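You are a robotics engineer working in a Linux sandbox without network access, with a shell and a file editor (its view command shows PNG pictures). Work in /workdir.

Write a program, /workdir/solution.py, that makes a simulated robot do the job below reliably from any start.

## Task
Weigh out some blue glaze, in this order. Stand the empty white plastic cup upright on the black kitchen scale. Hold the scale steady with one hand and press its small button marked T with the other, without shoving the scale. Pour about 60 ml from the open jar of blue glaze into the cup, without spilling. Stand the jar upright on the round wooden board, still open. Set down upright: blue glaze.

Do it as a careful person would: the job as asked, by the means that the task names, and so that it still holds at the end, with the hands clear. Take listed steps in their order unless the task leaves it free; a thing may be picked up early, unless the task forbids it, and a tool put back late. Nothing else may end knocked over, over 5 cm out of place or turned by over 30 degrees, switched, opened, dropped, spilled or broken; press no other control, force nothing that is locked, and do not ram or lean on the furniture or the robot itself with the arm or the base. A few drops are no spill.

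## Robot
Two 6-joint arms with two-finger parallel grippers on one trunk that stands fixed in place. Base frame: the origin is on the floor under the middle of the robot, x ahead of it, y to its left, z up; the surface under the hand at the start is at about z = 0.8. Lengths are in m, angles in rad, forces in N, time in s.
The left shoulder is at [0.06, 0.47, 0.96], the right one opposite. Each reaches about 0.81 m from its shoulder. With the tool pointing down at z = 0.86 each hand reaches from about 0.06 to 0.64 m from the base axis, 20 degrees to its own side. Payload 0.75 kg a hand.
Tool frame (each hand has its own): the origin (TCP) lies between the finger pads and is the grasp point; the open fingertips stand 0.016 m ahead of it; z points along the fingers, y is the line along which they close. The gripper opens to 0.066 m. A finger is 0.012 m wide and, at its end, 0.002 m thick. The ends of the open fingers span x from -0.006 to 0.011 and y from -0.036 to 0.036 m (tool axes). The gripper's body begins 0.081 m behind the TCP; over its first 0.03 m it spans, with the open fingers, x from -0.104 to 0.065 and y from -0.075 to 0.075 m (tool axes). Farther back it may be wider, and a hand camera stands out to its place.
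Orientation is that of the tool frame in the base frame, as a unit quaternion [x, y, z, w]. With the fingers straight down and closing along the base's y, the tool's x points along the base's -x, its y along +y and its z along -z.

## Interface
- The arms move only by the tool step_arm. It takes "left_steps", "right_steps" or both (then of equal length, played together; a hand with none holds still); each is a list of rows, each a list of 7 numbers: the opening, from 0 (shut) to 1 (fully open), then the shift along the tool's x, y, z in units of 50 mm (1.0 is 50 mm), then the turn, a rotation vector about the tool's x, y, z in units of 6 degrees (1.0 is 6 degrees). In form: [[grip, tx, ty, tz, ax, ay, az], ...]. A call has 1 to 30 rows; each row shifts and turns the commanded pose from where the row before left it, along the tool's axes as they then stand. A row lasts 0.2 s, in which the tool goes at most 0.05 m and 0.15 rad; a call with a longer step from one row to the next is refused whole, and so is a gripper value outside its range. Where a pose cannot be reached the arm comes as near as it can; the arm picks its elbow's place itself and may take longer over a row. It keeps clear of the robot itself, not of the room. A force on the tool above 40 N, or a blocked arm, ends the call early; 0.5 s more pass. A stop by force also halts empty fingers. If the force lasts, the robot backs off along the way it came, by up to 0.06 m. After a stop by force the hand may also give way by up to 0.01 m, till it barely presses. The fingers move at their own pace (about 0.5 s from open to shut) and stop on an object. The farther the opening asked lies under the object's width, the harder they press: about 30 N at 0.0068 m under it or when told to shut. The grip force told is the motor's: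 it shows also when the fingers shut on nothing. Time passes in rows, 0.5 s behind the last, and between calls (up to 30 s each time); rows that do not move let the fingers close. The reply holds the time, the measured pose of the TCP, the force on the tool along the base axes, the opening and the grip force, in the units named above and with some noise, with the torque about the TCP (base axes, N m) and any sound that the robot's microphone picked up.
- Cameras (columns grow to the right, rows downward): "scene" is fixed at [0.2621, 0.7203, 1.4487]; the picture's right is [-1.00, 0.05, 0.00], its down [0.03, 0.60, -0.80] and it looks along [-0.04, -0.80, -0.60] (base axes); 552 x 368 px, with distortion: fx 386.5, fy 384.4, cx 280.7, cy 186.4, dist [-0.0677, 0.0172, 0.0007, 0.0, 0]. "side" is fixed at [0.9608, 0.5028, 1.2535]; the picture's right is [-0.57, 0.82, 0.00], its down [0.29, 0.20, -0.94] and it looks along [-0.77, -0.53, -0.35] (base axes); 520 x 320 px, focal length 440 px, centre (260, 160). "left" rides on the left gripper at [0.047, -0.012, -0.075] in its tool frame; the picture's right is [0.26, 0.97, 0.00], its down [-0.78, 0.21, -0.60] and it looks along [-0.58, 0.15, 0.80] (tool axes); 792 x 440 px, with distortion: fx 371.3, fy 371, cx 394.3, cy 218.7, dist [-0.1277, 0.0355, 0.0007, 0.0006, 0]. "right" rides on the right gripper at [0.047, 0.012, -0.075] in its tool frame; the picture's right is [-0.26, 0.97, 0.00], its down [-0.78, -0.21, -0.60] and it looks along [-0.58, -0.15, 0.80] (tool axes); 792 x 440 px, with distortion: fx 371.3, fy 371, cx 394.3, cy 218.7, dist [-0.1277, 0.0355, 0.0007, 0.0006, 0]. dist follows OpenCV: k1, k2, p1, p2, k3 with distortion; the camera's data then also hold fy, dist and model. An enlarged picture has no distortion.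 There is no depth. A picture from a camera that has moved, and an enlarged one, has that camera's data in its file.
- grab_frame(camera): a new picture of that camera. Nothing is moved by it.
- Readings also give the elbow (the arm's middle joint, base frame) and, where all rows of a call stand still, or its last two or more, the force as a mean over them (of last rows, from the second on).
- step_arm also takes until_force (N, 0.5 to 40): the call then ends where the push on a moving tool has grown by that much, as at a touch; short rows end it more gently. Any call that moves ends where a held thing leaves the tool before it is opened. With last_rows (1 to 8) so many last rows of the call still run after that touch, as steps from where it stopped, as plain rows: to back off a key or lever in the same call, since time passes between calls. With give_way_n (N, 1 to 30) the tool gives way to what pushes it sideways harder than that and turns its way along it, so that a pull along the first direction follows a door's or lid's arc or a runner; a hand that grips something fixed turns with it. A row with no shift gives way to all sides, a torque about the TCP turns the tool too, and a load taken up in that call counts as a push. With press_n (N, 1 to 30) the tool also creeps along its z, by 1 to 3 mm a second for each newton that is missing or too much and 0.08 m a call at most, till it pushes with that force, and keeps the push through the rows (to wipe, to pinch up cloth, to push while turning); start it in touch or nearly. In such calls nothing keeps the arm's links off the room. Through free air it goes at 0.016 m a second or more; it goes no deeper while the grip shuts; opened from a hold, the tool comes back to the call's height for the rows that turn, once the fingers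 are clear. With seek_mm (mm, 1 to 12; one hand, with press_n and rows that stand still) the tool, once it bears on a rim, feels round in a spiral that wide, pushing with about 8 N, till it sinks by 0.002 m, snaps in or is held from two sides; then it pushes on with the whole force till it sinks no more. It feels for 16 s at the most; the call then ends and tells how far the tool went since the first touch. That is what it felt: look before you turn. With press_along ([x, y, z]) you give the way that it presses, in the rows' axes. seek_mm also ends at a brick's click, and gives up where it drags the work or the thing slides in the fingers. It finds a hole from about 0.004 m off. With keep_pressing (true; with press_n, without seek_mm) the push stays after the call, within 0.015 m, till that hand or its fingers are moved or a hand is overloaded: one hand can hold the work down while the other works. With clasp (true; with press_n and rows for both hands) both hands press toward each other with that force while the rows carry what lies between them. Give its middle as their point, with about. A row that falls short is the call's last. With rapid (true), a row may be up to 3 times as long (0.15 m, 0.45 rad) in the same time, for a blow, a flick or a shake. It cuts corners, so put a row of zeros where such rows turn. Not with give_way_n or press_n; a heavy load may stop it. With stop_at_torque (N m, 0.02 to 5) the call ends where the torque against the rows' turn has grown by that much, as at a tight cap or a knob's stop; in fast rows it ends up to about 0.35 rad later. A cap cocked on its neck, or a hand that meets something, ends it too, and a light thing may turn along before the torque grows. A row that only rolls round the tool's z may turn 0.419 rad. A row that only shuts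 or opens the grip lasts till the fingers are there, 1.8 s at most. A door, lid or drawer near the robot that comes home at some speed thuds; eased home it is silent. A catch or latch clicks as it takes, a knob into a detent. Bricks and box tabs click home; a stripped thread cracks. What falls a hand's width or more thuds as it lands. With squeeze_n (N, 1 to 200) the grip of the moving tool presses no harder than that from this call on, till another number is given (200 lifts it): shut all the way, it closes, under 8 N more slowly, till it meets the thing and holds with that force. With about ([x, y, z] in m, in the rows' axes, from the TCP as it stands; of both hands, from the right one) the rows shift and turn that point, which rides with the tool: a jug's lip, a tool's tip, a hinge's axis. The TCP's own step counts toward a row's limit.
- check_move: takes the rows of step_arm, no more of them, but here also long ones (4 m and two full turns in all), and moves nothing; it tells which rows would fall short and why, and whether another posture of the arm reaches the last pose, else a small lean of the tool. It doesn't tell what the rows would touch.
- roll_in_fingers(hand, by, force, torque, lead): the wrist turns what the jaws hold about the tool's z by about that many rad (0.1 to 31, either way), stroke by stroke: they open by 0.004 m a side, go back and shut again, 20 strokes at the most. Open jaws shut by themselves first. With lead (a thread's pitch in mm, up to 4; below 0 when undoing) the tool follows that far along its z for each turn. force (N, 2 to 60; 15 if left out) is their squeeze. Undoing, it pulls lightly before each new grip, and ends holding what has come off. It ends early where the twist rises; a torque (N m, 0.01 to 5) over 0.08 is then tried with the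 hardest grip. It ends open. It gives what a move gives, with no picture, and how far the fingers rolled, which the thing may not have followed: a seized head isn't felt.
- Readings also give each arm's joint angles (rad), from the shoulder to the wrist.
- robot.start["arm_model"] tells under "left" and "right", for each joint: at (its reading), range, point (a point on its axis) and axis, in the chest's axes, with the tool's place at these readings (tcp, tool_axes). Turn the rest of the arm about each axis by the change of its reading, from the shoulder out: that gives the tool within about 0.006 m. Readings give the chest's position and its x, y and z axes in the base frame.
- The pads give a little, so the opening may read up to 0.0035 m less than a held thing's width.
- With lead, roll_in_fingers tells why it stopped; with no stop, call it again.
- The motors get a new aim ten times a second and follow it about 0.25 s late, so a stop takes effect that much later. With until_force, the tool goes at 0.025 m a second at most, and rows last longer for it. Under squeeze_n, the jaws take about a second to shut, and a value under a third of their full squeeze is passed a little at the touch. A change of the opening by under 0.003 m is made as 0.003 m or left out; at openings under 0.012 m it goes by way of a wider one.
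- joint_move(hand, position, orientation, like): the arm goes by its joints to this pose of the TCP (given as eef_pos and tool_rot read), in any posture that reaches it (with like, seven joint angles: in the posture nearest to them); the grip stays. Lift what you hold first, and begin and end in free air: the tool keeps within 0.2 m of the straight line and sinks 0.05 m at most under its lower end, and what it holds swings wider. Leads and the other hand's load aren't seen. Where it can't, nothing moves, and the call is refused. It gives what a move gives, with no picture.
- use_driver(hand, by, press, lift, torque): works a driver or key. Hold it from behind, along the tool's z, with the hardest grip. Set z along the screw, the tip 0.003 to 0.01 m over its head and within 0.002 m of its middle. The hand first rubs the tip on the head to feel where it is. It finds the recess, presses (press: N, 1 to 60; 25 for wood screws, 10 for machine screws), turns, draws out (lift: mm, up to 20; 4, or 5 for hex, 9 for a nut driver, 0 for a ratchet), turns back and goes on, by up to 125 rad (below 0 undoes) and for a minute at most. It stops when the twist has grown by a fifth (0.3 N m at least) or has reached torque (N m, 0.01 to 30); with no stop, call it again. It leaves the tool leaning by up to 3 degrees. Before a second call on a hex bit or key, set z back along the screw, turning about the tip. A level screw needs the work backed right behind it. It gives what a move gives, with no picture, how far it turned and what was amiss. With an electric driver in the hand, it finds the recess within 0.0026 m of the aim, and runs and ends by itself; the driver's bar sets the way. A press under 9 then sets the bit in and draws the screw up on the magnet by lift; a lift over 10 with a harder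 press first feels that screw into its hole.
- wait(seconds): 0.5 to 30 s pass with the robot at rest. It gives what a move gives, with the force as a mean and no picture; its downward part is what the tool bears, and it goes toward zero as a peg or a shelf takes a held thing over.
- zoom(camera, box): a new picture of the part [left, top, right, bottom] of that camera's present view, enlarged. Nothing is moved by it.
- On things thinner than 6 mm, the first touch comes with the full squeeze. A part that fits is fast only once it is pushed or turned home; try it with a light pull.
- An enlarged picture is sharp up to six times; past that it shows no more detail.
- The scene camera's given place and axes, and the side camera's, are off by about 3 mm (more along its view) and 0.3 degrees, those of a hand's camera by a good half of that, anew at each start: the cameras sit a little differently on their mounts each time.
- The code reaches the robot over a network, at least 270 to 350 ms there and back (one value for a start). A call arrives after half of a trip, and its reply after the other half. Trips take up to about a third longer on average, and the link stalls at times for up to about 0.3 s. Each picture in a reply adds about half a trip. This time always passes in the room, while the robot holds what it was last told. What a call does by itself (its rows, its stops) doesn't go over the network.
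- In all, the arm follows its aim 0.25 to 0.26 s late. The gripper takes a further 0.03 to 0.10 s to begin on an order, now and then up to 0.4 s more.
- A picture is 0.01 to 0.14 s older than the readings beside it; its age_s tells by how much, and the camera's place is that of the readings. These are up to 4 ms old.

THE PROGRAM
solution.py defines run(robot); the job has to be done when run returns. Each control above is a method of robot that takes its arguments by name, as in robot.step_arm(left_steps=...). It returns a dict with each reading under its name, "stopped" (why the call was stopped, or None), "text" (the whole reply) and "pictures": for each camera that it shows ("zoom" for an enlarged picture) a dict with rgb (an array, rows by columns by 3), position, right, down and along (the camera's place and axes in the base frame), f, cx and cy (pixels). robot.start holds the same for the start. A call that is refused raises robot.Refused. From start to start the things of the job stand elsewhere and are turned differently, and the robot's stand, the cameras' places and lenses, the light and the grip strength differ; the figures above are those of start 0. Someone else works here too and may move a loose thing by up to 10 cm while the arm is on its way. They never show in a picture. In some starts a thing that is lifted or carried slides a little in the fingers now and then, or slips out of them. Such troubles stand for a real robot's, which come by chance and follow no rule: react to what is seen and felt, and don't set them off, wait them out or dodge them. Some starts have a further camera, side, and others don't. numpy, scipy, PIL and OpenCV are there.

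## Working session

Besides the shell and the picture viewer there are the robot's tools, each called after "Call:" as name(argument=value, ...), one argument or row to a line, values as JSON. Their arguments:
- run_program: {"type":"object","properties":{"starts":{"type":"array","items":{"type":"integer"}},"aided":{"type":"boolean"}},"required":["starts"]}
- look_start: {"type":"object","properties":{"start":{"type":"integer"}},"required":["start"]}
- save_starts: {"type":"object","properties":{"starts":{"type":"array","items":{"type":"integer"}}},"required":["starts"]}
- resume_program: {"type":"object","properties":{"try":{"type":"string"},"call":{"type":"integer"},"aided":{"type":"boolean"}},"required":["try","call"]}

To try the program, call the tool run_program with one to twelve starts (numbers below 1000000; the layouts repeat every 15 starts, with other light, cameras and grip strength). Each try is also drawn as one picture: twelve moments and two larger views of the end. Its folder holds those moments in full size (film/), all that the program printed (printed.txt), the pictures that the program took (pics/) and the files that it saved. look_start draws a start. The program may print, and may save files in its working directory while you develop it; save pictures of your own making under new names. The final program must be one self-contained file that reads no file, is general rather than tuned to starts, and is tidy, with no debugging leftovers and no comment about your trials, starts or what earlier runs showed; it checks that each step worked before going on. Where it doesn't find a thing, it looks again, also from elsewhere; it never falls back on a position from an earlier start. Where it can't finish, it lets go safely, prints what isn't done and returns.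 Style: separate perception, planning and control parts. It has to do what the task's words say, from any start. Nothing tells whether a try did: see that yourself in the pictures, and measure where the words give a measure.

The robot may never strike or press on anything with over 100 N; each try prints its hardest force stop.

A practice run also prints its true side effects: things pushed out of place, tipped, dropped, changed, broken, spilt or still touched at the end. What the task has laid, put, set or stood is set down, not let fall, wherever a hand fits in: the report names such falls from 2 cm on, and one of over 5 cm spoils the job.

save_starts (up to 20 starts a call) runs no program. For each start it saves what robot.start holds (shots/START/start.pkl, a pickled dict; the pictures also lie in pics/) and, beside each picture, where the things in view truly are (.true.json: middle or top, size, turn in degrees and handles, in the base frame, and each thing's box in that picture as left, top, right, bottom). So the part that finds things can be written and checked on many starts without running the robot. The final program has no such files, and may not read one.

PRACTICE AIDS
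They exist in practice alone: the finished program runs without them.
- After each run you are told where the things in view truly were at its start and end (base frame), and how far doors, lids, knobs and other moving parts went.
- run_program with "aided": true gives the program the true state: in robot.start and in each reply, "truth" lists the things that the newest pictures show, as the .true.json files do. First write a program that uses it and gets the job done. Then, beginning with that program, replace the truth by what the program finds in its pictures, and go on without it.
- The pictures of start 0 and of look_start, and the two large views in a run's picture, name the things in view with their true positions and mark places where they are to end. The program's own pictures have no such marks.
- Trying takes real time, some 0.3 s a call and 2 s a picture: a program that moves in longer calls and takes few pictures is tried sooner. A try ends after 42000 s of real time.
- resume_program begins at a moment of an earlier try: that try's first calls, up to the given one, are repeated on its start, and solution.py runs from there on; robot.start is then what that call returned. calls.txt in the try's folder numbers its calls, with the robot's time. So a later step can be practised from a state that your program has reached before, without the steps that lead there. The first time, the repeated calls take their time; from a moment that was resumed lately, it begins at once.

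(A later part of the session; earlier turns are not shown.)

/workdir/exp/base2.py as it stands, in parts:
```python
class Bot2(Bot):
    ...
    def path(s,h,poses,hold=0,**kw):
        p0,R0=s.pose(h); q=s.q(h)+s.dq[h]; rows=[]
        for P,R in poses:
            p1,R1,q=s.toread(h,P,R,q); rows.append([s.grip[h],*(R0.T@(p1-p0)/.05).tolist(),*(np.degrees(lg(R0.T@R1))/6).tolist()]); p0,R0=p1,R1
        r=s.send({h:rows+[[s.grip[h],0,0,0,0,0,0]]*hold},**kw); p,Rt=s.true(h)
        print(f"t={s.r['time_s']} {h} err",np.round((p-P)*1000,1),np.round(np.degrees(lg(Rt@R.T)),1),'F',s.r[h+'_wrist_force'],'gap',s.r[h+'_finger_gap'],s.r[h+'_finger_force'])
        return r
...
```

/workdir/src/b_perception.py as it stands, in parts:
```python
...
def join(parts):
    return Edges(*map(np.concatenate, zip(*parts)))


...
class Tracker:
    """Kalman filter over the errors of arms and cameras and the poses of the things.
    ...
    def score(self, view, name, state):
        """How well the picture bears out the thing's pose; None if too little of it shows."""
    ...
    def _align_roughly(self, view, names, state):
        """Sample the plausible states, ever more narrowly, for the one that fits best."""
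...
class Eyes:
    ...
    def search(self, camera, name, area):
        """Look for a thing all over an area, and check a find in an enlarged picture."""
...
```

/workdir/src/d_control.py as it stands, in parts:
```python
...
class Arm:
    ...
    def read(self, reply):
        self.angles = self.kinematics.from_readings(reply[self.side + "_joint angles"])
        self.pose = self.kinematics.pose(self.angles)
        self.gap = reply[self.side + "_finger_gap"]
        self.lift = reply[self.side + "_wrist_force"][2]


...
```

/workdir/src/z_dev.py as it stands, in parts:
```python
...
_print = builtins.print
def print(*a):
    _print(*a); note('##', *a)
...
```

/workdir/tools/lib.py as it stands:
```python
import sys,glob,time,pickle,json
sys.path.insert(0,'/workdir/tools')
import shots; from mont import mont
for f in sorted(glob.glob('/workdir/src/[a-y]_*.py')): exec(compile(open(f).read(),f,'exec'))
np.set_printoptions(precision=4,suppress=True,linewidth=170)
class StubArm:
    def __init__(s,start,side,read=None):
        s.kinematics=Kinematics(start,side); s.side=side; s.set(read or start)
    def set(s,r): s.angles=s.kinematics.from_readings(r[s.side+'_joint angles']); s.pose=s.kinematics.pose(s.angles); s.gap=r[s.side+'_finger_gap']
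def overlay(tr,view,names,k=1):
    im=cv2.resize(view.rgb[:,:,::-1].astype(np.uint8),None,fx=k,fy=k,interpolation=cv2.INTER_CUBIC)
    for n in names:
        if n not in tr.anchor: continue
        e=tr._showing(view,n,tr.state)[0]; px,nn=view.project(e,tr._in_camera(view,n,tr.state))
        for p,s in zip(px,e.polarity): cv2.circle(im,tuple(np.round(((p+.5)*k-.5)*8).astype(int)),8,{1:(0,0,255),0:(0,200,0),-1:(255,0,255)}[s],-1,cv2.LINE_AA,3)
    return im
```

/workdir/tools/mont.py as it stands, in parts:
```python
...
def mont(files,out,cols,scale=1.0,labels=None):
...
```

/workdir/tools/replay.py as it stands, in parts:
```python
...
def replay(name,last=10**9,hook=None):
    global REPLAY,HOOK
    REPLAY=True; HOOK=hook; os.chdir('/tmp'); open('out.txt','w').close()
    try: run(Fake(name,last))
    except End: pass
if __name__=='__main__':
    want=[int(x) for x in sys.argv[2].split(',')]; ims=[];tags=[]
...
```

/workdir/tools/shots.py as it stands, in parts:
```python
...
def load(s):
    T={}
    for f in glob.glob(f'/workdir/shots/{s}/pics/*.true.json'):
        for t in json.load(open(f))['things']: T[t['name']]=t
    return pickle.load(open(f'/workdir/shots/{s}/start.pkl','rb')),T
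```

```bash
cd /workdir; awk '/place_cup ====/{f=1} f{print}' runs/018_start1/out.txt | grep -v viewpoint | cut -c1-170
```

```text
[107 t=252.9] place_cup =========== (-1.0 -0.2 0.4 1.0 -2.4 -1.2) (-0.5 0.3 -0.3 -1.5 2.2 1.9) cpu 4.8
[108 t=260.1] move left (240 360 1080) lean 0 err (-2 1 6) q (-30 -29 112 -1 97 5)
[109 t=260.1] observe sceneZ scale 0.44(1 -1 -1)
[110 t=260.1] observe sceneZ cup 0.70(2 -2 -0)
[110 t=260.1] tare holder right (-64 -90 18) lean 0 (65 -86 18) lean 26 cpu 1.2
[111 t=263.9] grip right 0 -> 0.0
[112 t=270.9] move right (437 -79 905) lean 0 err (-2 5 -2) q (47 43 54 1 81 139)
[113 t=270.9] observe right cup 0.82(2 -2 -0) scale 0.75(0 -2 -1)
[114 t=272.9] grip left 0 -> 0.0
[115 t=278.5] move left (441 50 906) lean 26 err (-3 -3 -0) q (-42 32 77 -19 53 -89)
[116 t=278.5] observe sceneZ scale 0.48(0 -1 -1)
[117 t=280.9] reach right (436 -79 860) lean 0 err (-2.5 1.6 -1.9) F 6.0 other 5.8 gap 0.0
[118 t=280.9] observe right scale 0.57(0 -1 -1)
[119 t=283.5] reach left (441 50 861) lean 26 err (-1.0 -0.2 -0.9) F 6.2 other 4.8 gap 0.0
[120 t=283.5] observe sceneZ scale! 0.14(0 -1 -1)
[121 t=283.5] observe sideZ scale 0.44(-0 -1 -1)
[124 t=288.3] reach right (436 -78 847) lean 0 err (-0.4 -1.1 -4.2) F -5.5 other 4.3 gap 0.0
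[125 t=289.5] reach right (436 -79 838) lean 0 err (-0.4 -0.5 1.0) F 4.2 other 4.6 gap 0.0
[126 t=290.5] reach right (435 -80 836) lean 0 err (-0.5 -0.5 -1.7) F 5.2 other 4.6 gap 0.0
[127 t=291.5] reach right (435 -80 832) lean 0 err (-0.3 -0.3 1.4) F 11.3 other 4.7 gap 0.0
[127 t=291.5] touch right True off (-1.6 -2.4 -1.5)
[128 t=291.5] observe sceneZ scale! 0.14(-0 -1 -1)
[129 t=291.5] observe sideZ scale 0.50(-1 -1 -1)
[130 t=294.0] reach left (440 51 848) lean 26 err (0.2 0.5 0.1) F 5.9 other 12.0 gap 0.0
[131 t=295.3] reach left (441 51 843) lean 26 err (-0.3 0.2 0.4) F 5.8 other 11.0 gap 0.0
[132 t=296.3] reach left (440 52 841) lean 26 err (0.1 0.3 -0.3) F 6.1 other 10.3 gap 0.0
[133 t=297.3] reach left (440 52 838) lean 26 err (0.1 -0.0 0.2) F 7.0 other 10.1 gap 0.0
   TEXT ['heard: click']
[134 t=298.3] reach left (440 52 836) lean 26 err (-0.5 0.2 0.6) F 6.4 other 10.6 gap 0.0
[134 t=298.3] touch left True off (-0.4 1.2 0.6)
[135 t=301.0] reach left (440 52 906) lean 26 err (-0.9 0.9 -11.4) F -10.0 other 10.1 gap 0.0
[136 t=303.6] reach right (435 -80 905) lean 0 err (0.2 -1.3 -9.3) F -8.8 other -8.3 gap 0.0
[137 t=309.2] move left (240 360 1080) lean 0 err (-0 3 5) q (-29 -28 112 -1 98 5)
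[137 t=309.2] grams right None
[138 t=309.2] observe sceneZ scale 0.61(-0 -1 -1)
[138 t=309.2] grams scene 0
[138 t=309.2] tare =========== (-1.1 -0.4 0.5 1.0 -2.3 -1.3) (-0.4 0.4 -0.4 -1.5 2.2 1.9) cpu 3.1
[139 t=309.2] observe sceneZ scale 0.46(-0 -1 -1)
[140 t=309.2] observe sceneZ 
[141 t=309.2] observe sideZ cup 0.92(2 -2 -0)
[143 t=319.6] move right (240 -360 1080) lean 0 err (-2 -2 2) q (31 -29 114 2 93 -6)
[144 t=319.6] observe sceneZ jar 0.70(1 -3 0)
[144 t=319.6] grasp ('jar', 'board') right grip (120 124 -32)
[145 t=322.5] grip right 0.03 -> 0.03
[146 t=326.2] move right (426 -179 952) lean 22 err (-2 2 0) q (46 14 94 -18 56 21)
[147 t=326.2] observe right jar 0.68(-0 -3 0) scale 0.82(0 -1 -1)
[149 t=330.1] reach right (426 -179 918) lean 22 err (0.4 -0.4 -1.4) F 2.7 other 0.2 gap 0.03
[150 t=330.1] observe right jar 0.70(-1 -3 0)
[151 t=332.8] reach right (425 -179 882) lean 22 err (-0.3 -0.1 0.1) F 6.5 other 0.7 gap 0.03
[152 t=332.8] observe right board 0.66(-2 -3 0) jar 0.59(-0 -3 0)
[153 t=336.6] grip right 0 -> 0.0055
[154 t=337.7] grip right 0 -> 0.0051
[155 t=339.7] reach right (423 -179 911) lean 22 err (-1.2 -0.5 -7.4) F -11.8 other 0.2 gap 0.0051
[156 t=339.7] observe sceneZ jar 0.77(-0 -2 -1) tilt 1/1
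[157 t=339.7] observe sceneZ scale 0.56(-1 -1 -1)
[158 t=339.7] observe sceneZ cup 0.68(1 -2 -0)
[158 t=339.7] pour az 150
[159 t=347.2] move left (346 154 1067) lean 28 err (-4 -1 1) q (-51 -5 99 7 61 74)
[160 t=349.0] grip left 0.066 -> 0.0659
[161 t=349.0] observe leftZ scale 0.85(-0 -2 -1)
[161 t=349.0] grams left 0
[162 t=349.0] observe left board 0.82(-2 -3 0) cup 0.82(1 -2 -0) jar 0.64(0 -3 -1) tilt 1/1 scale 0.81(0 -2 -1)
[163 t=356.5] move right (388 -39 999) lean 21 err (1 1 -1) q (57 24 71 -9 65 -5)
[164 t=356.5] observe left board 0.79(-2 -3 0) cup 0.85(1 -2 -0) jar 0.62(3 -5 -2) tilt 1/1 scale 0.80(0 -2 -1)
[165 t=356.5] observe left board 0.78(-2 -3 0) cup 0.84(1 -2 -0) jar 0.64(3 -5 -2) tilt 1/0 scale 0.80(1 -2 -1)
[166 t=362.0] tip_jar 24.0 -> 24.2 lip (2 -2 91)
[167 t=362.0] observe left board 0.80(-2 -3 0) cup 0.78(1 -2 -0) jar 0.71(2 -3 -1) tilt 24/24 scale 0.79(1 -2 -1)
[168 t=362.0] observe left board 0.80(-2 -3 0) cup 0.78(1 -2 0) jar 0.68(2 -3 -1) tilt 24/24 scale 0.78(1 -2 -1)
[169 t=365.4] tip_jar 27.3 -> 27.7 lip (3 -2 86)
[170 t=365.4] observe leftZ scale 0.86(1 -2 -1)
[170 t=365.4] grams left 0
[171 t=365.4] observe left board 0.80(-2 -3 0) cup 0.74(1 -2 0) jar 0.64(2 -4 -2) tilt 28/27 scale 0.78(1 -2 -1)
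[172 t=368.4] tip_jar 30.8 -> 30.9 lip (2 -1 92)
[173 t=368.4] observe leftZ scale 0.86(1 -2 -1)
[173 t=368.4] grams left 0
[174 t=368.4] observe left board 0.80(-2 -2 0) cup 0.78(2 -2 0) jar 0.68(2 -3 -1) tilt 31/31 scale 0.78(1 -2 -1)
[175 t=371.2] tip_jar 34.0 -> 33.7 lip (2 -3 89)
[176 t=371.2] observe leftZ scale 0.86(1 -2 -1)
[176 t=371.2] grams left 0
[177 t=371.2] observe left board 0.80(-2 -2 0) cup 0.78(2 -2 0) jar 0.67(1 -2 -0) tilt 34/33 scale 0.78(2 -2 -1)
[178 t=374.1] tip_jar 36.6 -> 36.9 lip (3 -2 80)
[179 t=374.1] observe leftZ scale 0.86(2 -2 -1)
[179 t=374.1] grams left 0
[180 t=374.1] observe left board 0.80(-2 -2 0) cup 0.74(2 -2 0) jar 0.62(2 -3 -1) tilt 37/37 scale 0.78(2 -2 -1)
[181 t=377.1] tip_jar 39.7 -> 39.4 lip (3 -0 75)
[182 t=377.1] observe leftZ scale 0.86(2 -2 -1)
[182 t=377.1] grams left 0
[183 t=377.1] observe left board 0.78(-2 -2 0) cup 0.75(2 -2 0) jar 0.58(1 -3 0) tilt 39/39 scale 0.78(2 -2 -1)
[184 t=380.0] tip_jar 42.4 -> 42.4 lip (2 -2 70)
[185 t=380.0] observe leftZ scale 0.86(2 -2 -1)
[185 t=380.0] grams left 0
[186 t=380.0] observe left board 0.69(-2 -2 0) cup 0.73(2 -2 0) jar 0.65(2 -3 -1) tilt 42/42 scale 0.77(2 -2 -1)
[187 t=382.9] tip_jar 45.3 -> 45.3 lip (3 -1 63)
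[188 t=382.9] observe leftZ scale 0.85(2 -2 -1)
[188 t=382.9] grams left 0
[189 t=382.9] observe left cup 0.75(2 -2 0) jar 0.64(2 -4 -1) tilt 45/46 scale 0.77(2 -2 -1)
[190 t=385.8] tip_jar 48.3 -> 48.4 lip (3 -2 58)
[191 t=385.8] observe leftZ scale 0.85(2 -2 -1)
[191 t=385.8] grams left 0
[192 t=385.8] observe left cup 0.76(2 -2 0) jar 0.60(2 -2 0) tilt 49/49 scale 0.76(2 -2 -1)
[193 t=388.7] tip_jar 51.6 -> 51.5 lip (2 -1 55)
[194 t=388.7] observe leftZ scale 0.85(2 -3 -1)
[194 t=388.7] grams left 0
[195 t=388.7] observe left cup 0.74(2 -2 0) jar 0.63(2 -2 -0) tilt 52/52 scale 0.77(2 -2 -1)
[196 t=391.6] tip_jar 54.6 -> 54.7 lip (3 -2 50)
[197 t=391.6] observe leftZ scale 0.85(2 -3 -1)
[197 t=391.6] grams left 8
[198 t=391.6] observe left cup 0.80(2 -2 0) jar 0.60(2 -3 -0) tilt 55/55 scale 0.76(2 -2 -1)
[199 t=394.2] tip_jar 56.7 -> 56.9 lip (2 -1 47)
[201 t=396.0] observe leftZ scale 0.86(2 -3 -1)
[201 t=396.0] grams left 25
[202 t=396.0] observe left cup 0.77(2 -1 0) jar 0.63(2 -3 -0) tilt 57/57 scale 0.76(2 -2 -1)
[203 t=398.7] tip_jar 59.1 -> 58.7 lip (2 -1 47)
[205 t=400.5] observe leftZ scale 0.87(2 -3 -1)
[205 t=400.5] grams left 36
[206 t=400.5] observe left cup 0.77(2 -1 0) jar 0.67(2 -3 0) tilt 59/59 scale 0.76(2 -2 -1)
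[207 t=403.4] tip_jar 61.1 -> 61.0 lip (4 -1 45)
[209 t=405.2] observe leftZ scale 0.87(2 -3 -1)
[209 t=405.2] grams left 46
[210 t=405.2] observe left cup 0.82(2 -1 0) jar 0.71(2 -2 1) tilt 61/61 scale 0.76(2 -2 -1)
[211 t=407.8] tip_jar 63.1 -> 63.2 lip (3 -2 41)
[213 t=409.6] observe leftZ scale 0.86(2 -3 -1)
[213 t=409.6] grams left 56
[214 t=409.6] observe left cup 0.84(2 -1 0) jar 0.67(2 -2 -0) tilt 63/63 scale 0.81(2 -2 -1)
[215 t=412.2] tip_jar 64.0 -> 64.2 lip (3 -2 40)
[217 t=414.0] observe leftZ scale 0.86(2 -3 -1)
[217 t=414.0] grams left 64
[218 t=421.2] tip_jar 0.0 -> 0.4 lip (2 -1 113)
[219 t=421.2] observe leftZ scale 0.87(3 -3 -1)
[219 t=421.2] grams left 63
[219 t=421.2] pour =========== (-1.0 -0.5 0.7 1.1 -2.6 -1.2) (-0.4 0.5 -0.7 -1.5 2.3 1.9) cpu 17.0
[220 t=421.2] observe sceneZ board 0.84(-1 -2 0)
[221 t=427.8] move left (240 360 1080) lean 0 err (0 -1 2) q (-30 -28 112 -1 98 4)
[223 t=437.4] move right (373 -358 918) lean 21 err (0 1 0) q (31 -5 127 -22 48 40)
[224 t=437.4] observe sceneZ jar 0.77(-1 -2 0) tilt 0/0
[225 t=437.4] observe right 
[226 t=437.4] observe sceneZ board 0.81(-1 -2 0)
[228 t=441.8] reach right (372 -358 900) lean 21 err (0.0 0.7 -0.6) F 0.6 other 0.5 gap 0.0047
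[229 t=443.0] reach right (372 -357 894) lean 21 err (0.1 0.3 -0.6) F 6.1 other 0.9 gap 0.0047
[230 t=444.1] reach right (373 -357 891) lean 21 err (-0.1 -0.1 -0.1) F 5.6 other 0.7 gap 0.0047
[231 t=445.1] reach right (372 -357 889) lean 21 err (-1.3 -0.7 -0.5) F 5.4 other 0.4 gap 0.0047
[232 t=446.1] reach right (371 -357 886) lean 21 err (0.5 -0.0 1.6) F 11.1 other 1.1 gap 0.0047
[232 t=446.1] touch right True off (-0.7 0.3 -0.7)
[233 t=448.5] grip right 0.01 -> 0.0097
[234 t=449.9] grip right 0.023 -> 0.0226
[235 t=452.9] reach right (371 -358 957) lean 21 err (0.9 -0.7 1.6) F -9.9 other 0.3 gap 0.0226
[236 t=452.9] observe right board 0.85(-2 -2 0) jar 0.74(-3 -2 1)
[237 t=456.6] move right (240 -360 1080) lean 0 err (-0 -3 2) q (31 -29 114 1 93 -5)
[237 t=456.6] place_jar =========== (-1.0 -0.5 0.7 1.0 -2.4 -1.2) (-0.4 0.5 -0.8 -1.6 2.1 2.0) cpu 1.3
## Done: the scale shows 63 g of glaze.
cpu 63.690706495 calls 237 t 456.6
```

```bash
cd /workdir; sed -n '226,256p' runs/018_start0/out.txt | cut -c1-170; cat > tools/summ.py <<'E'
import sys,re,glob
for d in sorted(sum((glob.glob(f'/workdir/runs/{a}*') for a in sys.argv[1:]),[])):
    try: L=open(d+'/out.txt').read().split('\n')
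    except Exception: continue
    t=None; P=[]; lips=[]
    for l in L:
        m=re.search(r'tip_jar (\S+) -> (\S+) lip \((\S+) (\S+) (\S+)\)',l)
        if m: t=float(m[2]); lips.append([float(x) for x in m.groups()[2:]])
        m=re.search(r'grams \w+ (\d+)',l)
        if m and t is not None and int(m[1]): P.append(f'{t:.1f}:{m[1]}')
    tl=[abs(int(a)-float(b)) for l in L for a,b in re.findall(r'tilt (\d+)/(\d+)',l)]
    print(d.split('/')[-1],' '.join(P),'| lip',max([max(abs(x[0]),abs(x[1])) for x in lips] or [0]),'tilterr',max(tl or [0]))
    T=[]
    for i,l in enumerate(L):
        if ' touch ' in l:
            F=[]
            for k in range(i-1,0,-1):
                m=re.search(r' reach .* F (\S+)',L[k])
                if m: F.insert(0,m[1])
                elif 'click' in L[k]: F.insert(0,'c')
                elif 'TEXT' not in L[k]: break
            print('    ',l.split('touch ')[1],' '.join(F))
    for l in L:
        if l.startswith('##') and 'Done' not in l or 'TEXT' in l and 'click' not in l: print('    ',l[:200])
E
python3 tools/summ.py 018
```

```text
[196 t=362.8] tip_jar 62.3 -> 62.6 lip (-3 2 40)
[198 t=364.7] observe leftZ scale 0.90(2 -5 -1)
[198 t=364.7] grams left 63
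[199 t=372.1] tip_jar 0.0 -> 0.7 lip (-2 3 118)
[200 t=372.1] observe leftZ scale 0.89(2 -4 -1)
[200 t=372.1] grams left 62
[200 t=372.1] pour =========== (0.7 -0.2 0.2 -2.2 -0.7 -0.5) (-1.3 0.1 0.3 1.5 0.1 -1.9) cpu 16.4
[201 t=372.1] observe sideZ board! -0.13(-4 -5 -0)
[202 t=372.1] observe left scale 0.88(2 -5 -1) cup 0.70(3 -4 -0) jar 0.65(3 -4 1) tilt 1/1 board! 0.15(-4 -5 -0)
[202 t=372.1] viewpoint 
## Setback: found no safe way to move the left arm.
[203 t=372.1] observe sideZ board 0.44(-3 -2 -0)
[205 t=384.3] move left (240 360 1080) lean 0 err (-0 1 0) q (-32 -28 113 2 96 4)
[207 t=395.0] move right (341 -356 920) lean 20 err (-0 0 1) q (11 -9 130 22 52 -43)
[208 t=395.0] observe sceneZ jar 0.47(2 -2 2) tilt 1/2
[209 t=395.0] observe right scale 0.54(2 -4 -1)
[210 t=395.0] observe sceneZ board 0.81(3 -4 0)
[211 t=398.9] reach right (345 -359 899) lean 20 err (-0.1 1.4 0.2) F 6.7 other 1.1 gap 0.0035
[212 t=400.1] reach right (345 -358 894) lean 20 err (-0.2 -0.2 -1.3) F 6.7 other 1.2 gap 0.0035
[213 t=401.2] reach right (345 -358 891) lean 20 err (0.1 0.1 0.1) F 6.6 other 0.6 gap 0.0035
[214 t=402.3] reach right (345 -358 888) lean 20 err (0.6 0.3 0.8) F 7.8 other 1.3 gap 0.0035
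[215 t=403.3] reach right (346 -357 887) lean 20 err (0.5 0.1 2.2) F 10.5 other 0.0 gap 0.0035
[216 t=404.5] reach right (346 -357 886) lean 20 err (0.6 1.0 0.8) F 11.4 other 1.1 gap 0.0037
[216 t=404.5] touch right True off (1.5 2.7 -0.3)
[217 t=406.6] grip right 0.01 -> 0.0092
[218 t=408.3] grip right 0.023 -> 0.0232
[219 t=411.4] reach right (347 -355 957) lean 21 err (2.6 -3.2 -0.3) F -11.0 other 0.2 gap 0.0232
[220 t=411.4] observe right scale! 0.24(2 -4 -1) jar 0.64(1 -2 0) board 0.87(2 -4 0)
[221 t=415.2] move right (240 -360 1080) lean 0 err (2 -2 3) q (32 -29 113 -2 95 -0)
[221 t=415.2] place_jar =========== (0.8 -0.4 0.3 -2.2 -0.7 -0.3) (-1.2 0.2 -0.0 1.5 -0.0 -1.8) cpu 1.7
## Done: the scale shows 62 g of glaze.
018_start0 53.3:8 55.1:24 57.4:36 59.5:46 61.5:56 62.6:63 0.7:62 | lip 4.0 tilterr 2.0
     left True off (3.0 0.5 3.2) -8.1 2.3 4.4 8.4
     right True off (1.5 3.3 0.0) -2.8 6.1 5.9 5.6 8.6 11.4 11.1 18.1
     left True off (1.5 -0.8 -1.3) -2.7 6.0 4.7 5.1 8.2 c 8.4
     right True off (1.5 2.7 -0.3) 6.7 6.7 6.6 7.8 10.5 11.4
     ## Setback: the cup was not where it had been.
     ## Setback: found no safe way to move the left arm.
018_start1 54.7:8 56.9:25 58.7:36 61.0:46 63.2:56 64.2:64 0.4:63 | lip 4.0 tilterr 1.0
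     left True off (0.8 -0.3 1.4) 5.7 5.6 5.5 7.2 13.0
     right True off (-1.6 -2.4 -1.5) -5.5 4.2 5.2 11.3
     left True off (-0.4 1.2 0.6) 5.9 5.8 6.1 7.0 c 6.4
     right True off (-0.7 0.3 -0.7) 0.6 6.1 5.6 5.4 11.1
     ## Setback: the cup was not where it had been.
018_start3 54.5:6 56.2:22 58.4:32 60.5:43 62.8:53 63.7:60 0.2:60 | lip 5.0 tilterr 1.0
     left True off (1.6 -0.4 3.7) 6.9 5.9 5.6 12.3
     left True off (1.0 0.4 0.3) -3.9 4.0 9.0 11.6
     right True off (-1.0 -0.2 -2.3) 6.4 5.8 6.8 5.3 7.2 c 9.1
     right True off (0.6 0.7 -1.6) -4.9 5.2 6.2 6.4 8.0 10.8
018_start4 53.8:4 55.6:21 57.8:31 59.8:41 61.9:51 63.7:60 0.4:60 | lip 3.0 tilterr 2.0
     left True off (0.2 -0.6 -0.4) 5.3 5.6 5.7 5.3 10.2
     right True off (0.6 -0.3 -0.2) 5.4 5.9 4.6 7.4 11.4 13.4
     left True off (-0.8 0.7 -1.6) 5.0 4.7 4.9 5.7 6.6 c 7.9
     right True off (-3.1 3.4 -1.4) 5.2 5.5 5.1 5.3 8.8 18.3
018_start5 53.3:3 55.3:20 57.3:31 59.6:41 61.7:51 63.4:60 0.6:61 | lip 4.0 tilterr 1.0
     left True off (1.5 -1.8 2.1) 5.7 6.8 4.7 10.0 13.0
     right True off (1.3 -2.2 2.6) 5.6 4.5 6.0 12.4
     left True off (-0.8 1.2 -3.8) -4.7 5.0 4.6 4.5 c 5.6
     right True off (2.1 -0.1 -1.4) -5.4 5.7 5.4 6.2 7.5 12.3
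```

```bash
cd /workdir; cp solution.py /tmp/sol_keep.py; cat > solution.py <<'E'
def run(robot):
    for c in ('left','right','scene'): robot.grab_frame(camera=c)
E
grep -n "" runs/018_start1/calls.txt | sed -n '117,122p' | cut -c1-150
```

```text
117:117 280.9 s step_arm
118:118 281.2 s grab_frame
119:119 283.5 s step_arm
120:120 283.8 s zoom
121:121 284.4 s zoom
122:122 286.2 s step_arm
```

```bash
cd /workdir; python3 tools/replay.py 018_start1 113,116,118,120,121 3 .8; cp /tmp/sol_keep.py solution.py; for s in 0 3 4 5; do awk '/ tare holder/{f=1} f{print} /tare ====/{exit}' runs/018_start$s/out.txt | grep -E "holder|observe|grams" | cut -c1-120; done
```

```text
Setback: the cup was not where it had been.
[86 t=196.8] tare holder right (-67 -88 17) lean 13 (58 -84 21) lean 13 cpu 1.1
[89 t=206.2] observe right scale 0.86(3 -3 -1)
[92 t=214.7] observe left scale 0.80(3 -3 -1)
[94 t=217.2] observe right scale 0.84(3 -2 -1)
[96 t=220.0] observe left scale 0.75(3 -3 -1)
[107 t=231.9] observe left scale! 0.66(3 -3 -1)
[108 t=231.9] observe sceneZ scale 0.42(4 -3 -1)
[119 t=254.2] grams right None
[120 t=254.2] observe sceneZ scale 0.71(3 -3 -1)
[120 t=254.2] grams scene 0
[64 t=138.8] tare holder left (-67 -93 17) lean 13 (60 -86 20) lean 13 cpu 1.2
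[68 t=152.0] observe left scale 0.87(6 1 -1)
[71 t=158.5] observe right scale 0.88(6 1 -1) cup 0.89(6 2 -0)
[73 t=161.2] observe left scale 0.88(6 1 -1)
[75 t=163.7] observe right scale 0.85(6 1 -1)
[82 t=170.9] observe right scale 0.85(6 1 -1)
[91 t=187.7] grams left None
[92 t=187.7] observe sceneZ scale 0.61(6 1 -1)
[92 t=187.7] grams scene 0
[65 t=150.7] tare holder right (-68 -92 17) lean 13 (60 -90 20) lean 13 cpu 1.1
[68 t=160.6] observe right scale 0.85(0 2 -1) jar 0.46(0 1 1)
[71 t=167.8] observe sceneZ scale! 0.13(0 2 -1)
[72 t=167.8] observe sideZ scale 0.68(0 2 -1)
[74 t=170.7] observe sceneZ scale! 0.21(0 2 -1)
[75 t=170.7] observe sideZ scale 0.66(1 2 -1)
[77 t=173.8] observe sceneZ scale! 0.19(1 2 -1)
[78 t=173.8] observe sideZ scale 0.64(1 2 -1)
[85 t=181.4] observe sceneZ scale! 0.27(1 2 -1)
[86 t=181.4] observe sideZ scale 0.59(1 2 -1)
[95 t=199.5] grams right None
[95 t=199.5] grams scene None
[96 t=199.5] observe sideZ scale 0.63(1 2 -1)
[96 t=199.5] grams side 0
[64 t=139.1] tare holder right (-67 -88 17) lean 13 (61 -85 20) lean 13 cpu 1.2
[67 t=149.6] observe right scale 0.85(3 0 -1)
[71 t=159.6] observe left scale 0.89(4 0 -1) cup 0.89(4 -0 -0)
[73 t=162.2] observe right scale 0.85(4 0 -1)
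[75 t=164.6] observe left scale 0.87(4 0 -1) cup 0.75(4 -0 -0)
[80 t=170.0] observe left scale 0.87(4 0 -1) cup 0.74(4 -0 -0)
[91 t=192.0] grams right None
[92 t=192.0] observe sceneZ scale 0.71(4 0 -1)
[92 t=192.0] grams scene 0
```

View /workdir/view/a.png

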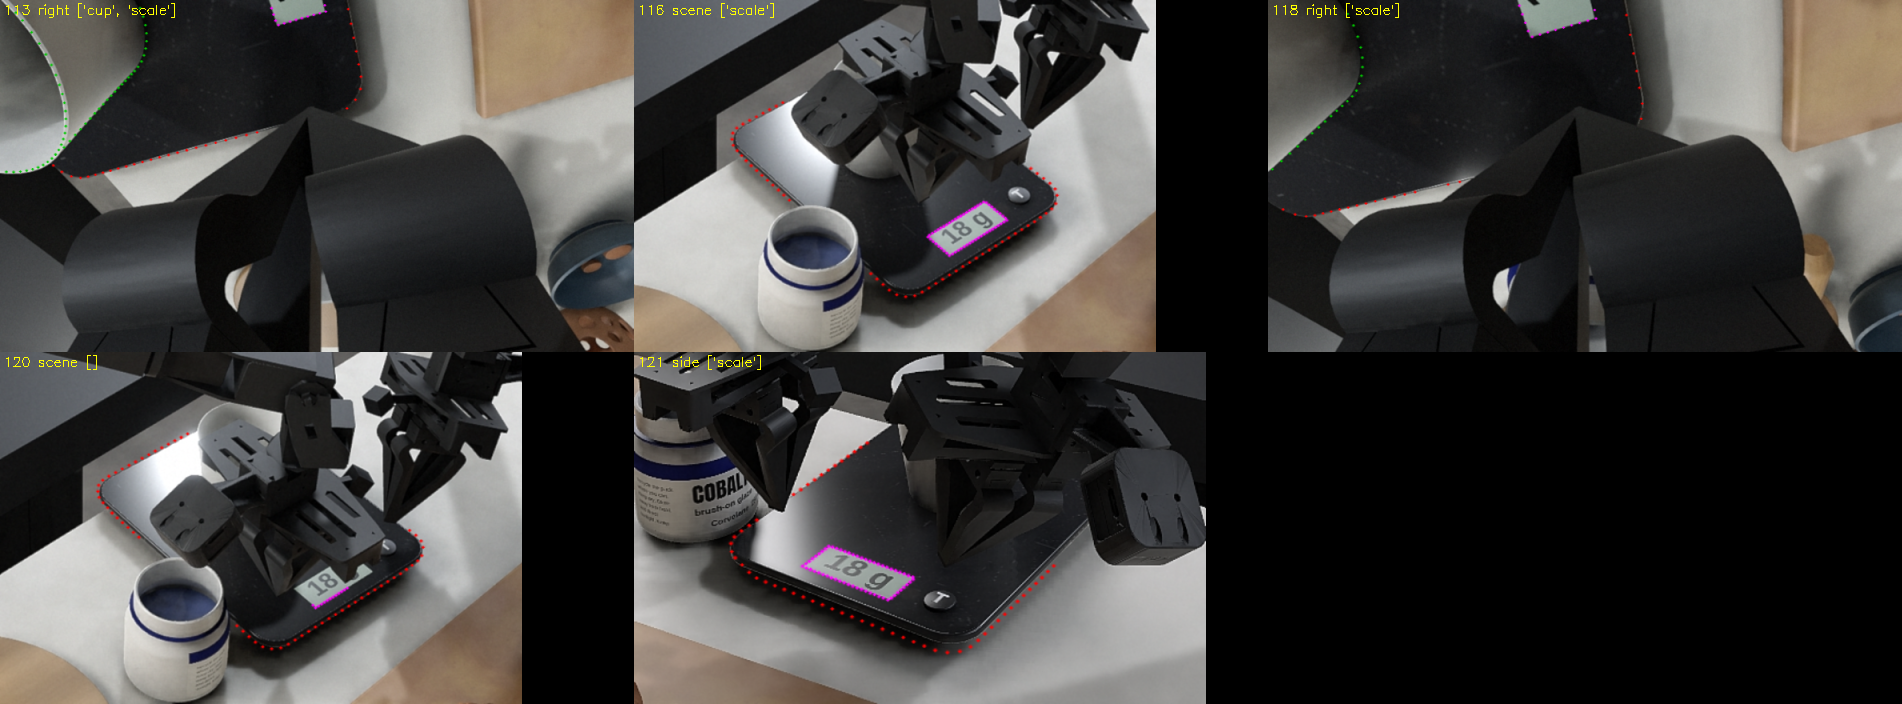

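```bash
cd /workdir; cat > /tmp/t17.py <<'E'
exec(open('/workdir/tools/replay.py').read().split("if __name__")[0])
ims=[];tags=[]; N=[int(x) for x in sys.argv[2].split(',')]
f=Tracker._fit
def g(tr,view,names):
    rs=tr.random.bit_generator.state; r=f(tr,view,names)
    if SPY.n in N:
        rs2=tr.random.bit_generator.state; tr.random.bit_generator.state=rs; rough=tr._align_roughly(view,names,tr.state); tr.random.bit_generator.state=rs2
        keep=tr.state
        for tag,s in(('prior',keep),('rough',rough),('fit',r[0])):
            tr.state=s; ims.append(overlay(tr,view,names)); tags.append(tag+' '+' '.join(f'{n} {tr.score(view,n,s) or 0:.2f}' for n in names))
        tr.state=keep
    return r
Tracker._fit=g
replay(sys.argv[1],max(N)); mont([cv2.resize(i,(round(i.shape[1]*440/i.shape[0]),440)) for i in ims],'/workdir/view/a.png',3,.8,tags); _print(tags)
E
python3 /tmp/t17.py 018_start0 107,202; grep -h "observe" runs/018_*/out.txt | grep -E '\w! 0\.[4-9]' | cut -c1-170
```

```text
Setback: the cup was not where it had been.
Setback: found no safe way to move the left arm.
['prior scale 0.66', 'rough scale 0.77', 'fit scale 0.40', 'prior scale 0.84 cup 0.74 jar 0.37 board 0.17', 'rough scale 0.86 cup 0.62 jar 0.58 board 0.38', 'fit scale 0.88 cup 0.69 jar 0.65 board 0.37', 'prior scale 0.84 cup 0.74 jar 0.37', 'rough scale 0.85 cup 0.66 jar 0.66', 'fit scale 0.88 cup 0.70 jar 0.65']
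[107 t=231.9] observe left scale! 0.66(3 -3 -1)
[21 t=35.3] observe rightZ scale! 0.41(-47 10 -0)
```

View /workdir/view/a.png

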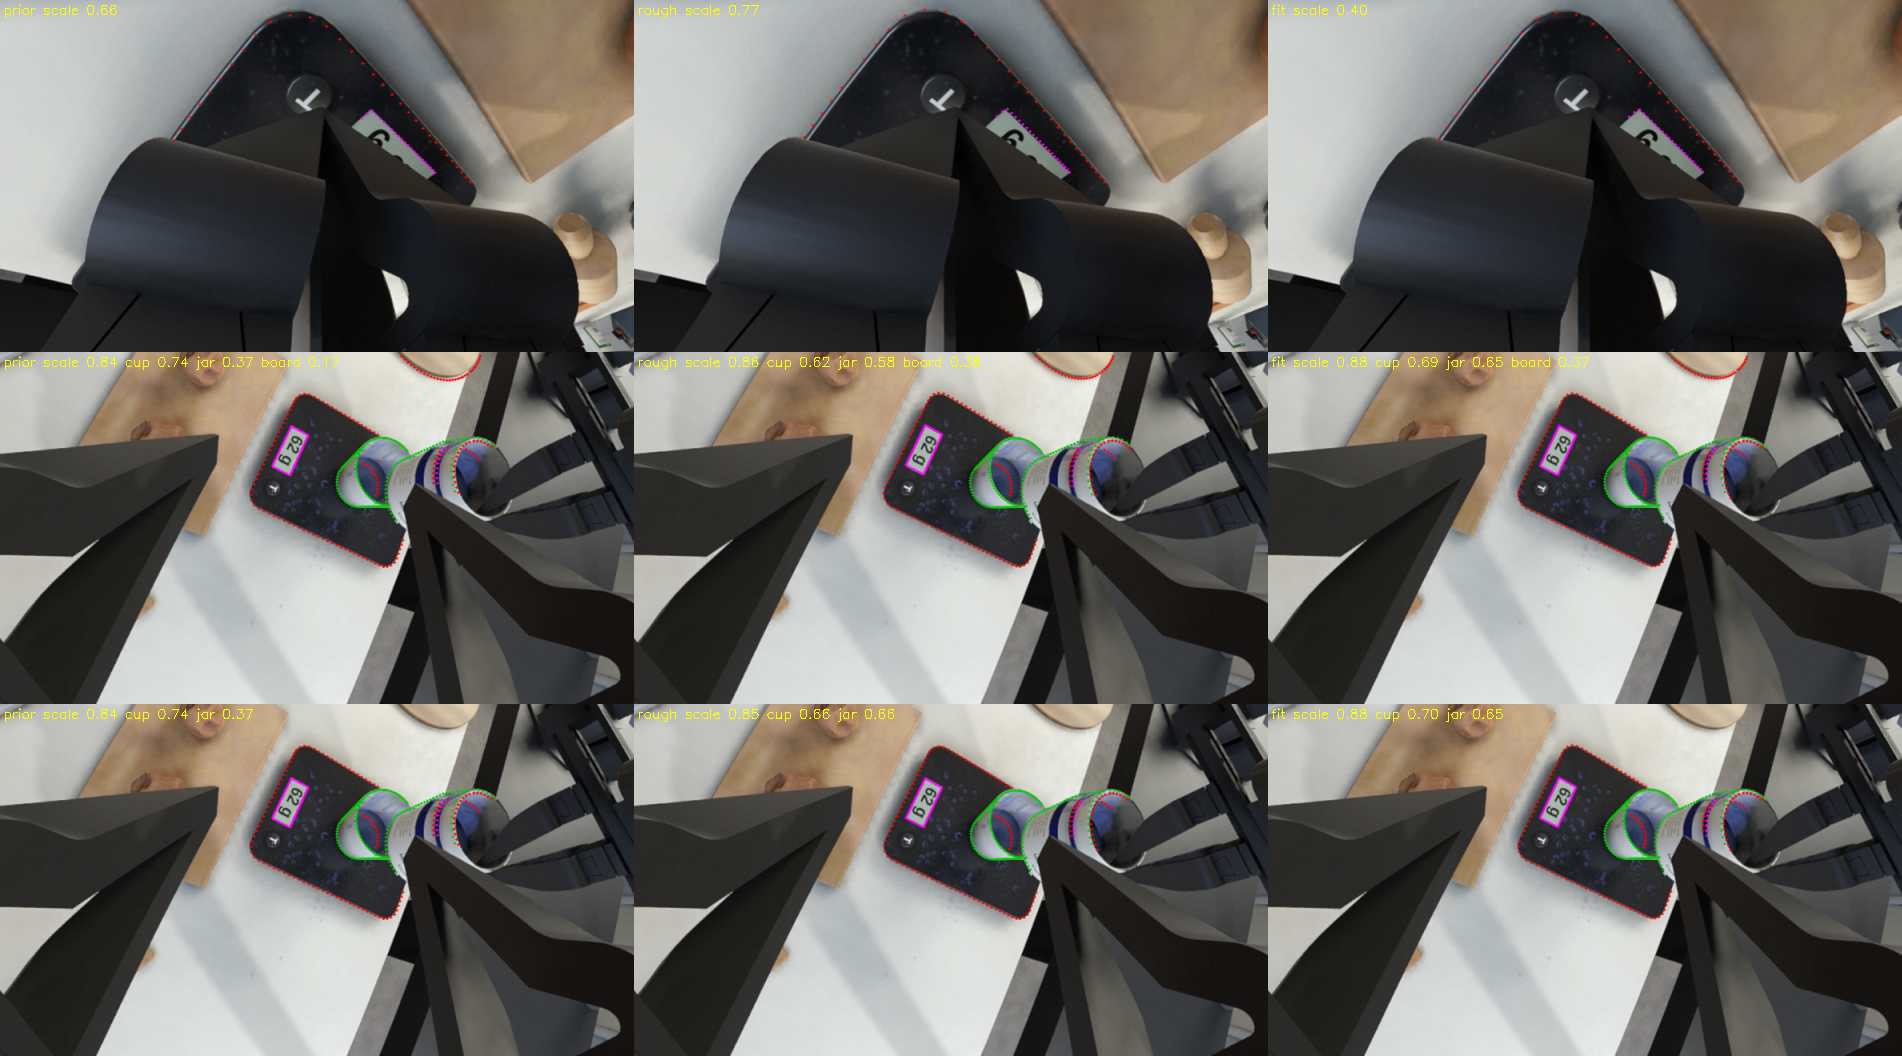

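```bash
cd /workdir; cat > tools/raw.py <<'E'
"""raw.py RUN calls cols scale [crop l,t,r,b]: raw pictures of a logged run"""
import sys,glob,pickle,cv2; sys.path.insert(0,'/workdir/tools'); from mont import mont
D=pickle.load(open(glob.glob(f'/workdir/runs/{sys.argv[1]}*/log.pkl')[0],'rb'))['log']; ims=[];tags=[]
for n in map(int,sys.argv[2].split(',')):
    for c,p in D[n-1][2]['pictures'].items():
        i=cv2.imdecode(p['rgb'],1)[:,:,::-1].copy(); i=cv2.resize(i,(round(i.shape[1]*440/i.shape[0]),440))
        if len(sys.argv)>5: l,t,r,b=map(int,sys.argv[5].split(',')); i=i[t:b,l:r].copy()
        ims.append(i); tags.append(f"{n} {D[n-1][1].get('camera')}")
mont(ims,'/workdir/view/a.png',int(sys.argv[3]),float(sys.argv[4]),tags)
E
grep -E "observe left .*jar|grams left" runs/018_start0/out.txt | cut -c1-60 | awk 'NR%4==1' | tr '\n' ';'; python3 tools/raw.py 018_start0 143,179,187,202 4 1.3 280,20,620,300
```

```text
[14 t=21.9] observe left scale 0.91(3 -1 -0) jar 0.61(4 -2 1;[72 t=174.0] observe left jar 0.68(3 -3 1);[145 t=305.6] observe left scale 0.88(3 -3 -1) cup 0.91(3 -2;[151 t=314.8] grams left 0;[157 t=321.1] grams left 0;[163 t=326.9] grams left 0;[169 t=332.8] grams left 0;[175 t=338.8] grams left 0;[182 t=346.3] grams left 24;[190 t=355.6] grams left 46;[198 t=364.7] grams left 63;
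```

```bash
cd /workdir; python3 tools/raw.py 018_start0 145,175,186,200 2 1.0
```

```text
(no output)
```

View /workdir/view/a.png

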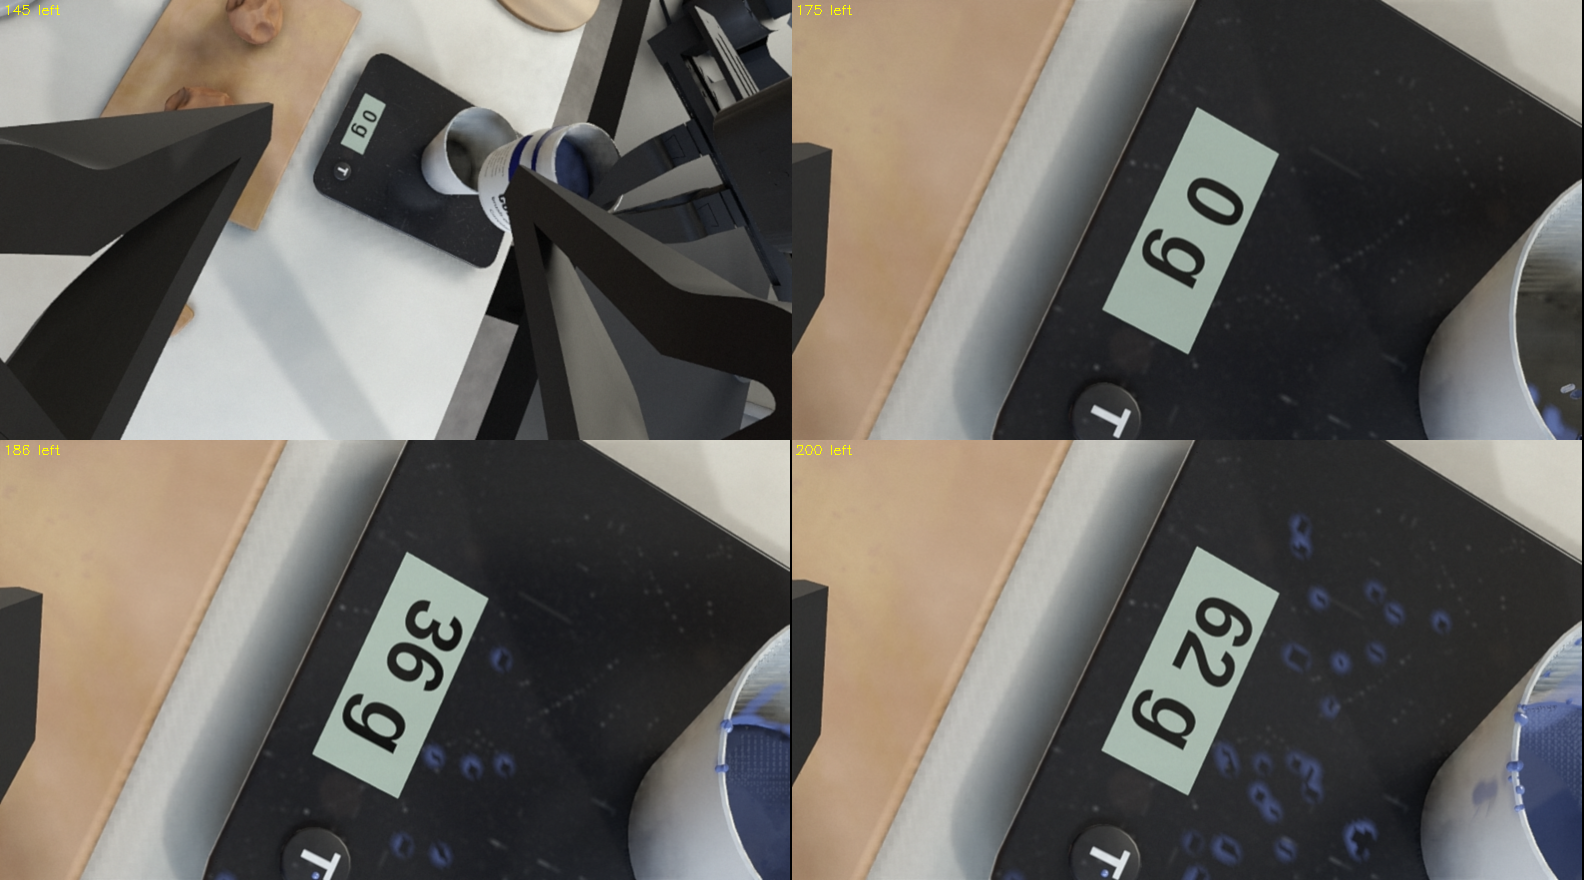

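```bash
cd /workdir; cat > tools/after.py <<'E'
"""after.py RUNs: last whole picture of the watcher during the pour, cropped round the cup"""
import sys,glob,pickle,cv2,re,numpy as np; sys.path.insert(0,'/workdir/tools'); from mont import mont
ims=[];tags=[]
for d in sorted(sum((glob.glob(f'/workdir/runs/{a}*') for a in sys.argv[2:]),[])):
    D=pickle.load(open(d+'/log.pkl','rb'))['log']; L=open(d+'/out.txt').read().split('\n')
    end=max(i for i,l in enumerate(L) if 'tip_jar 0.0' in l)
    n=[int(l[1:].split()[0]) for l in L[:end] if re.search(r'observe (left|right) .*cup',l)][-1]
    r=D[n-1][2]; p=list(r['pictures'].values())[0]; i=cv2.imdecode(p['rgb'],1)[:,:,::-1].copy()
    g=cv2.GaussianBlur(i.astype(np.float32),(0,0),2); m=(g[...,0]>g[...,2]*1.35+8); ys,xs=np.nonzero(m); x,y=int(np.median(xs)),int(np.median(ys))
    x=np.clip(x,200,i.shape[1]-200); y=np.clip(y,160,i.shape[0]-160)
    ims.append(i[y-160:y+160,x-200:x+200].copy()); tags.append(d.split('/')[-1]+f' {n}')
mont(ims,'/workdir/view/a.png',3,float(sys.argv[1]),tags)
E
python3 tools/after.py 1.6 017 018; python3 - <<'E'
import pickle
D=pickle.load(open('/workdir/runs/018_start0/log.pkl','rb'))['log']
for t in D[201][2]['truth']:
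    if t['name'] in('mixing cup','blue glaze jar'): print(t)
E
```

```text
{'name': 'mixing cup', 'centre': [0.37, -0.021, 0.856], 'size': [0.08, 0.078, 0.075], 'yaw': -38.0, 'tilt': 0, 'foot_top_z': [0.818, 0.893]}
{'name': 'blue glaze jar', 'centre': [0.345, 0.004, 0.971], 'size': [0.076, 0.076, 0.083], 'yaw': -178.0, 'tilt': 1, 'foot_top_z': [0.929, 1.014]}
```

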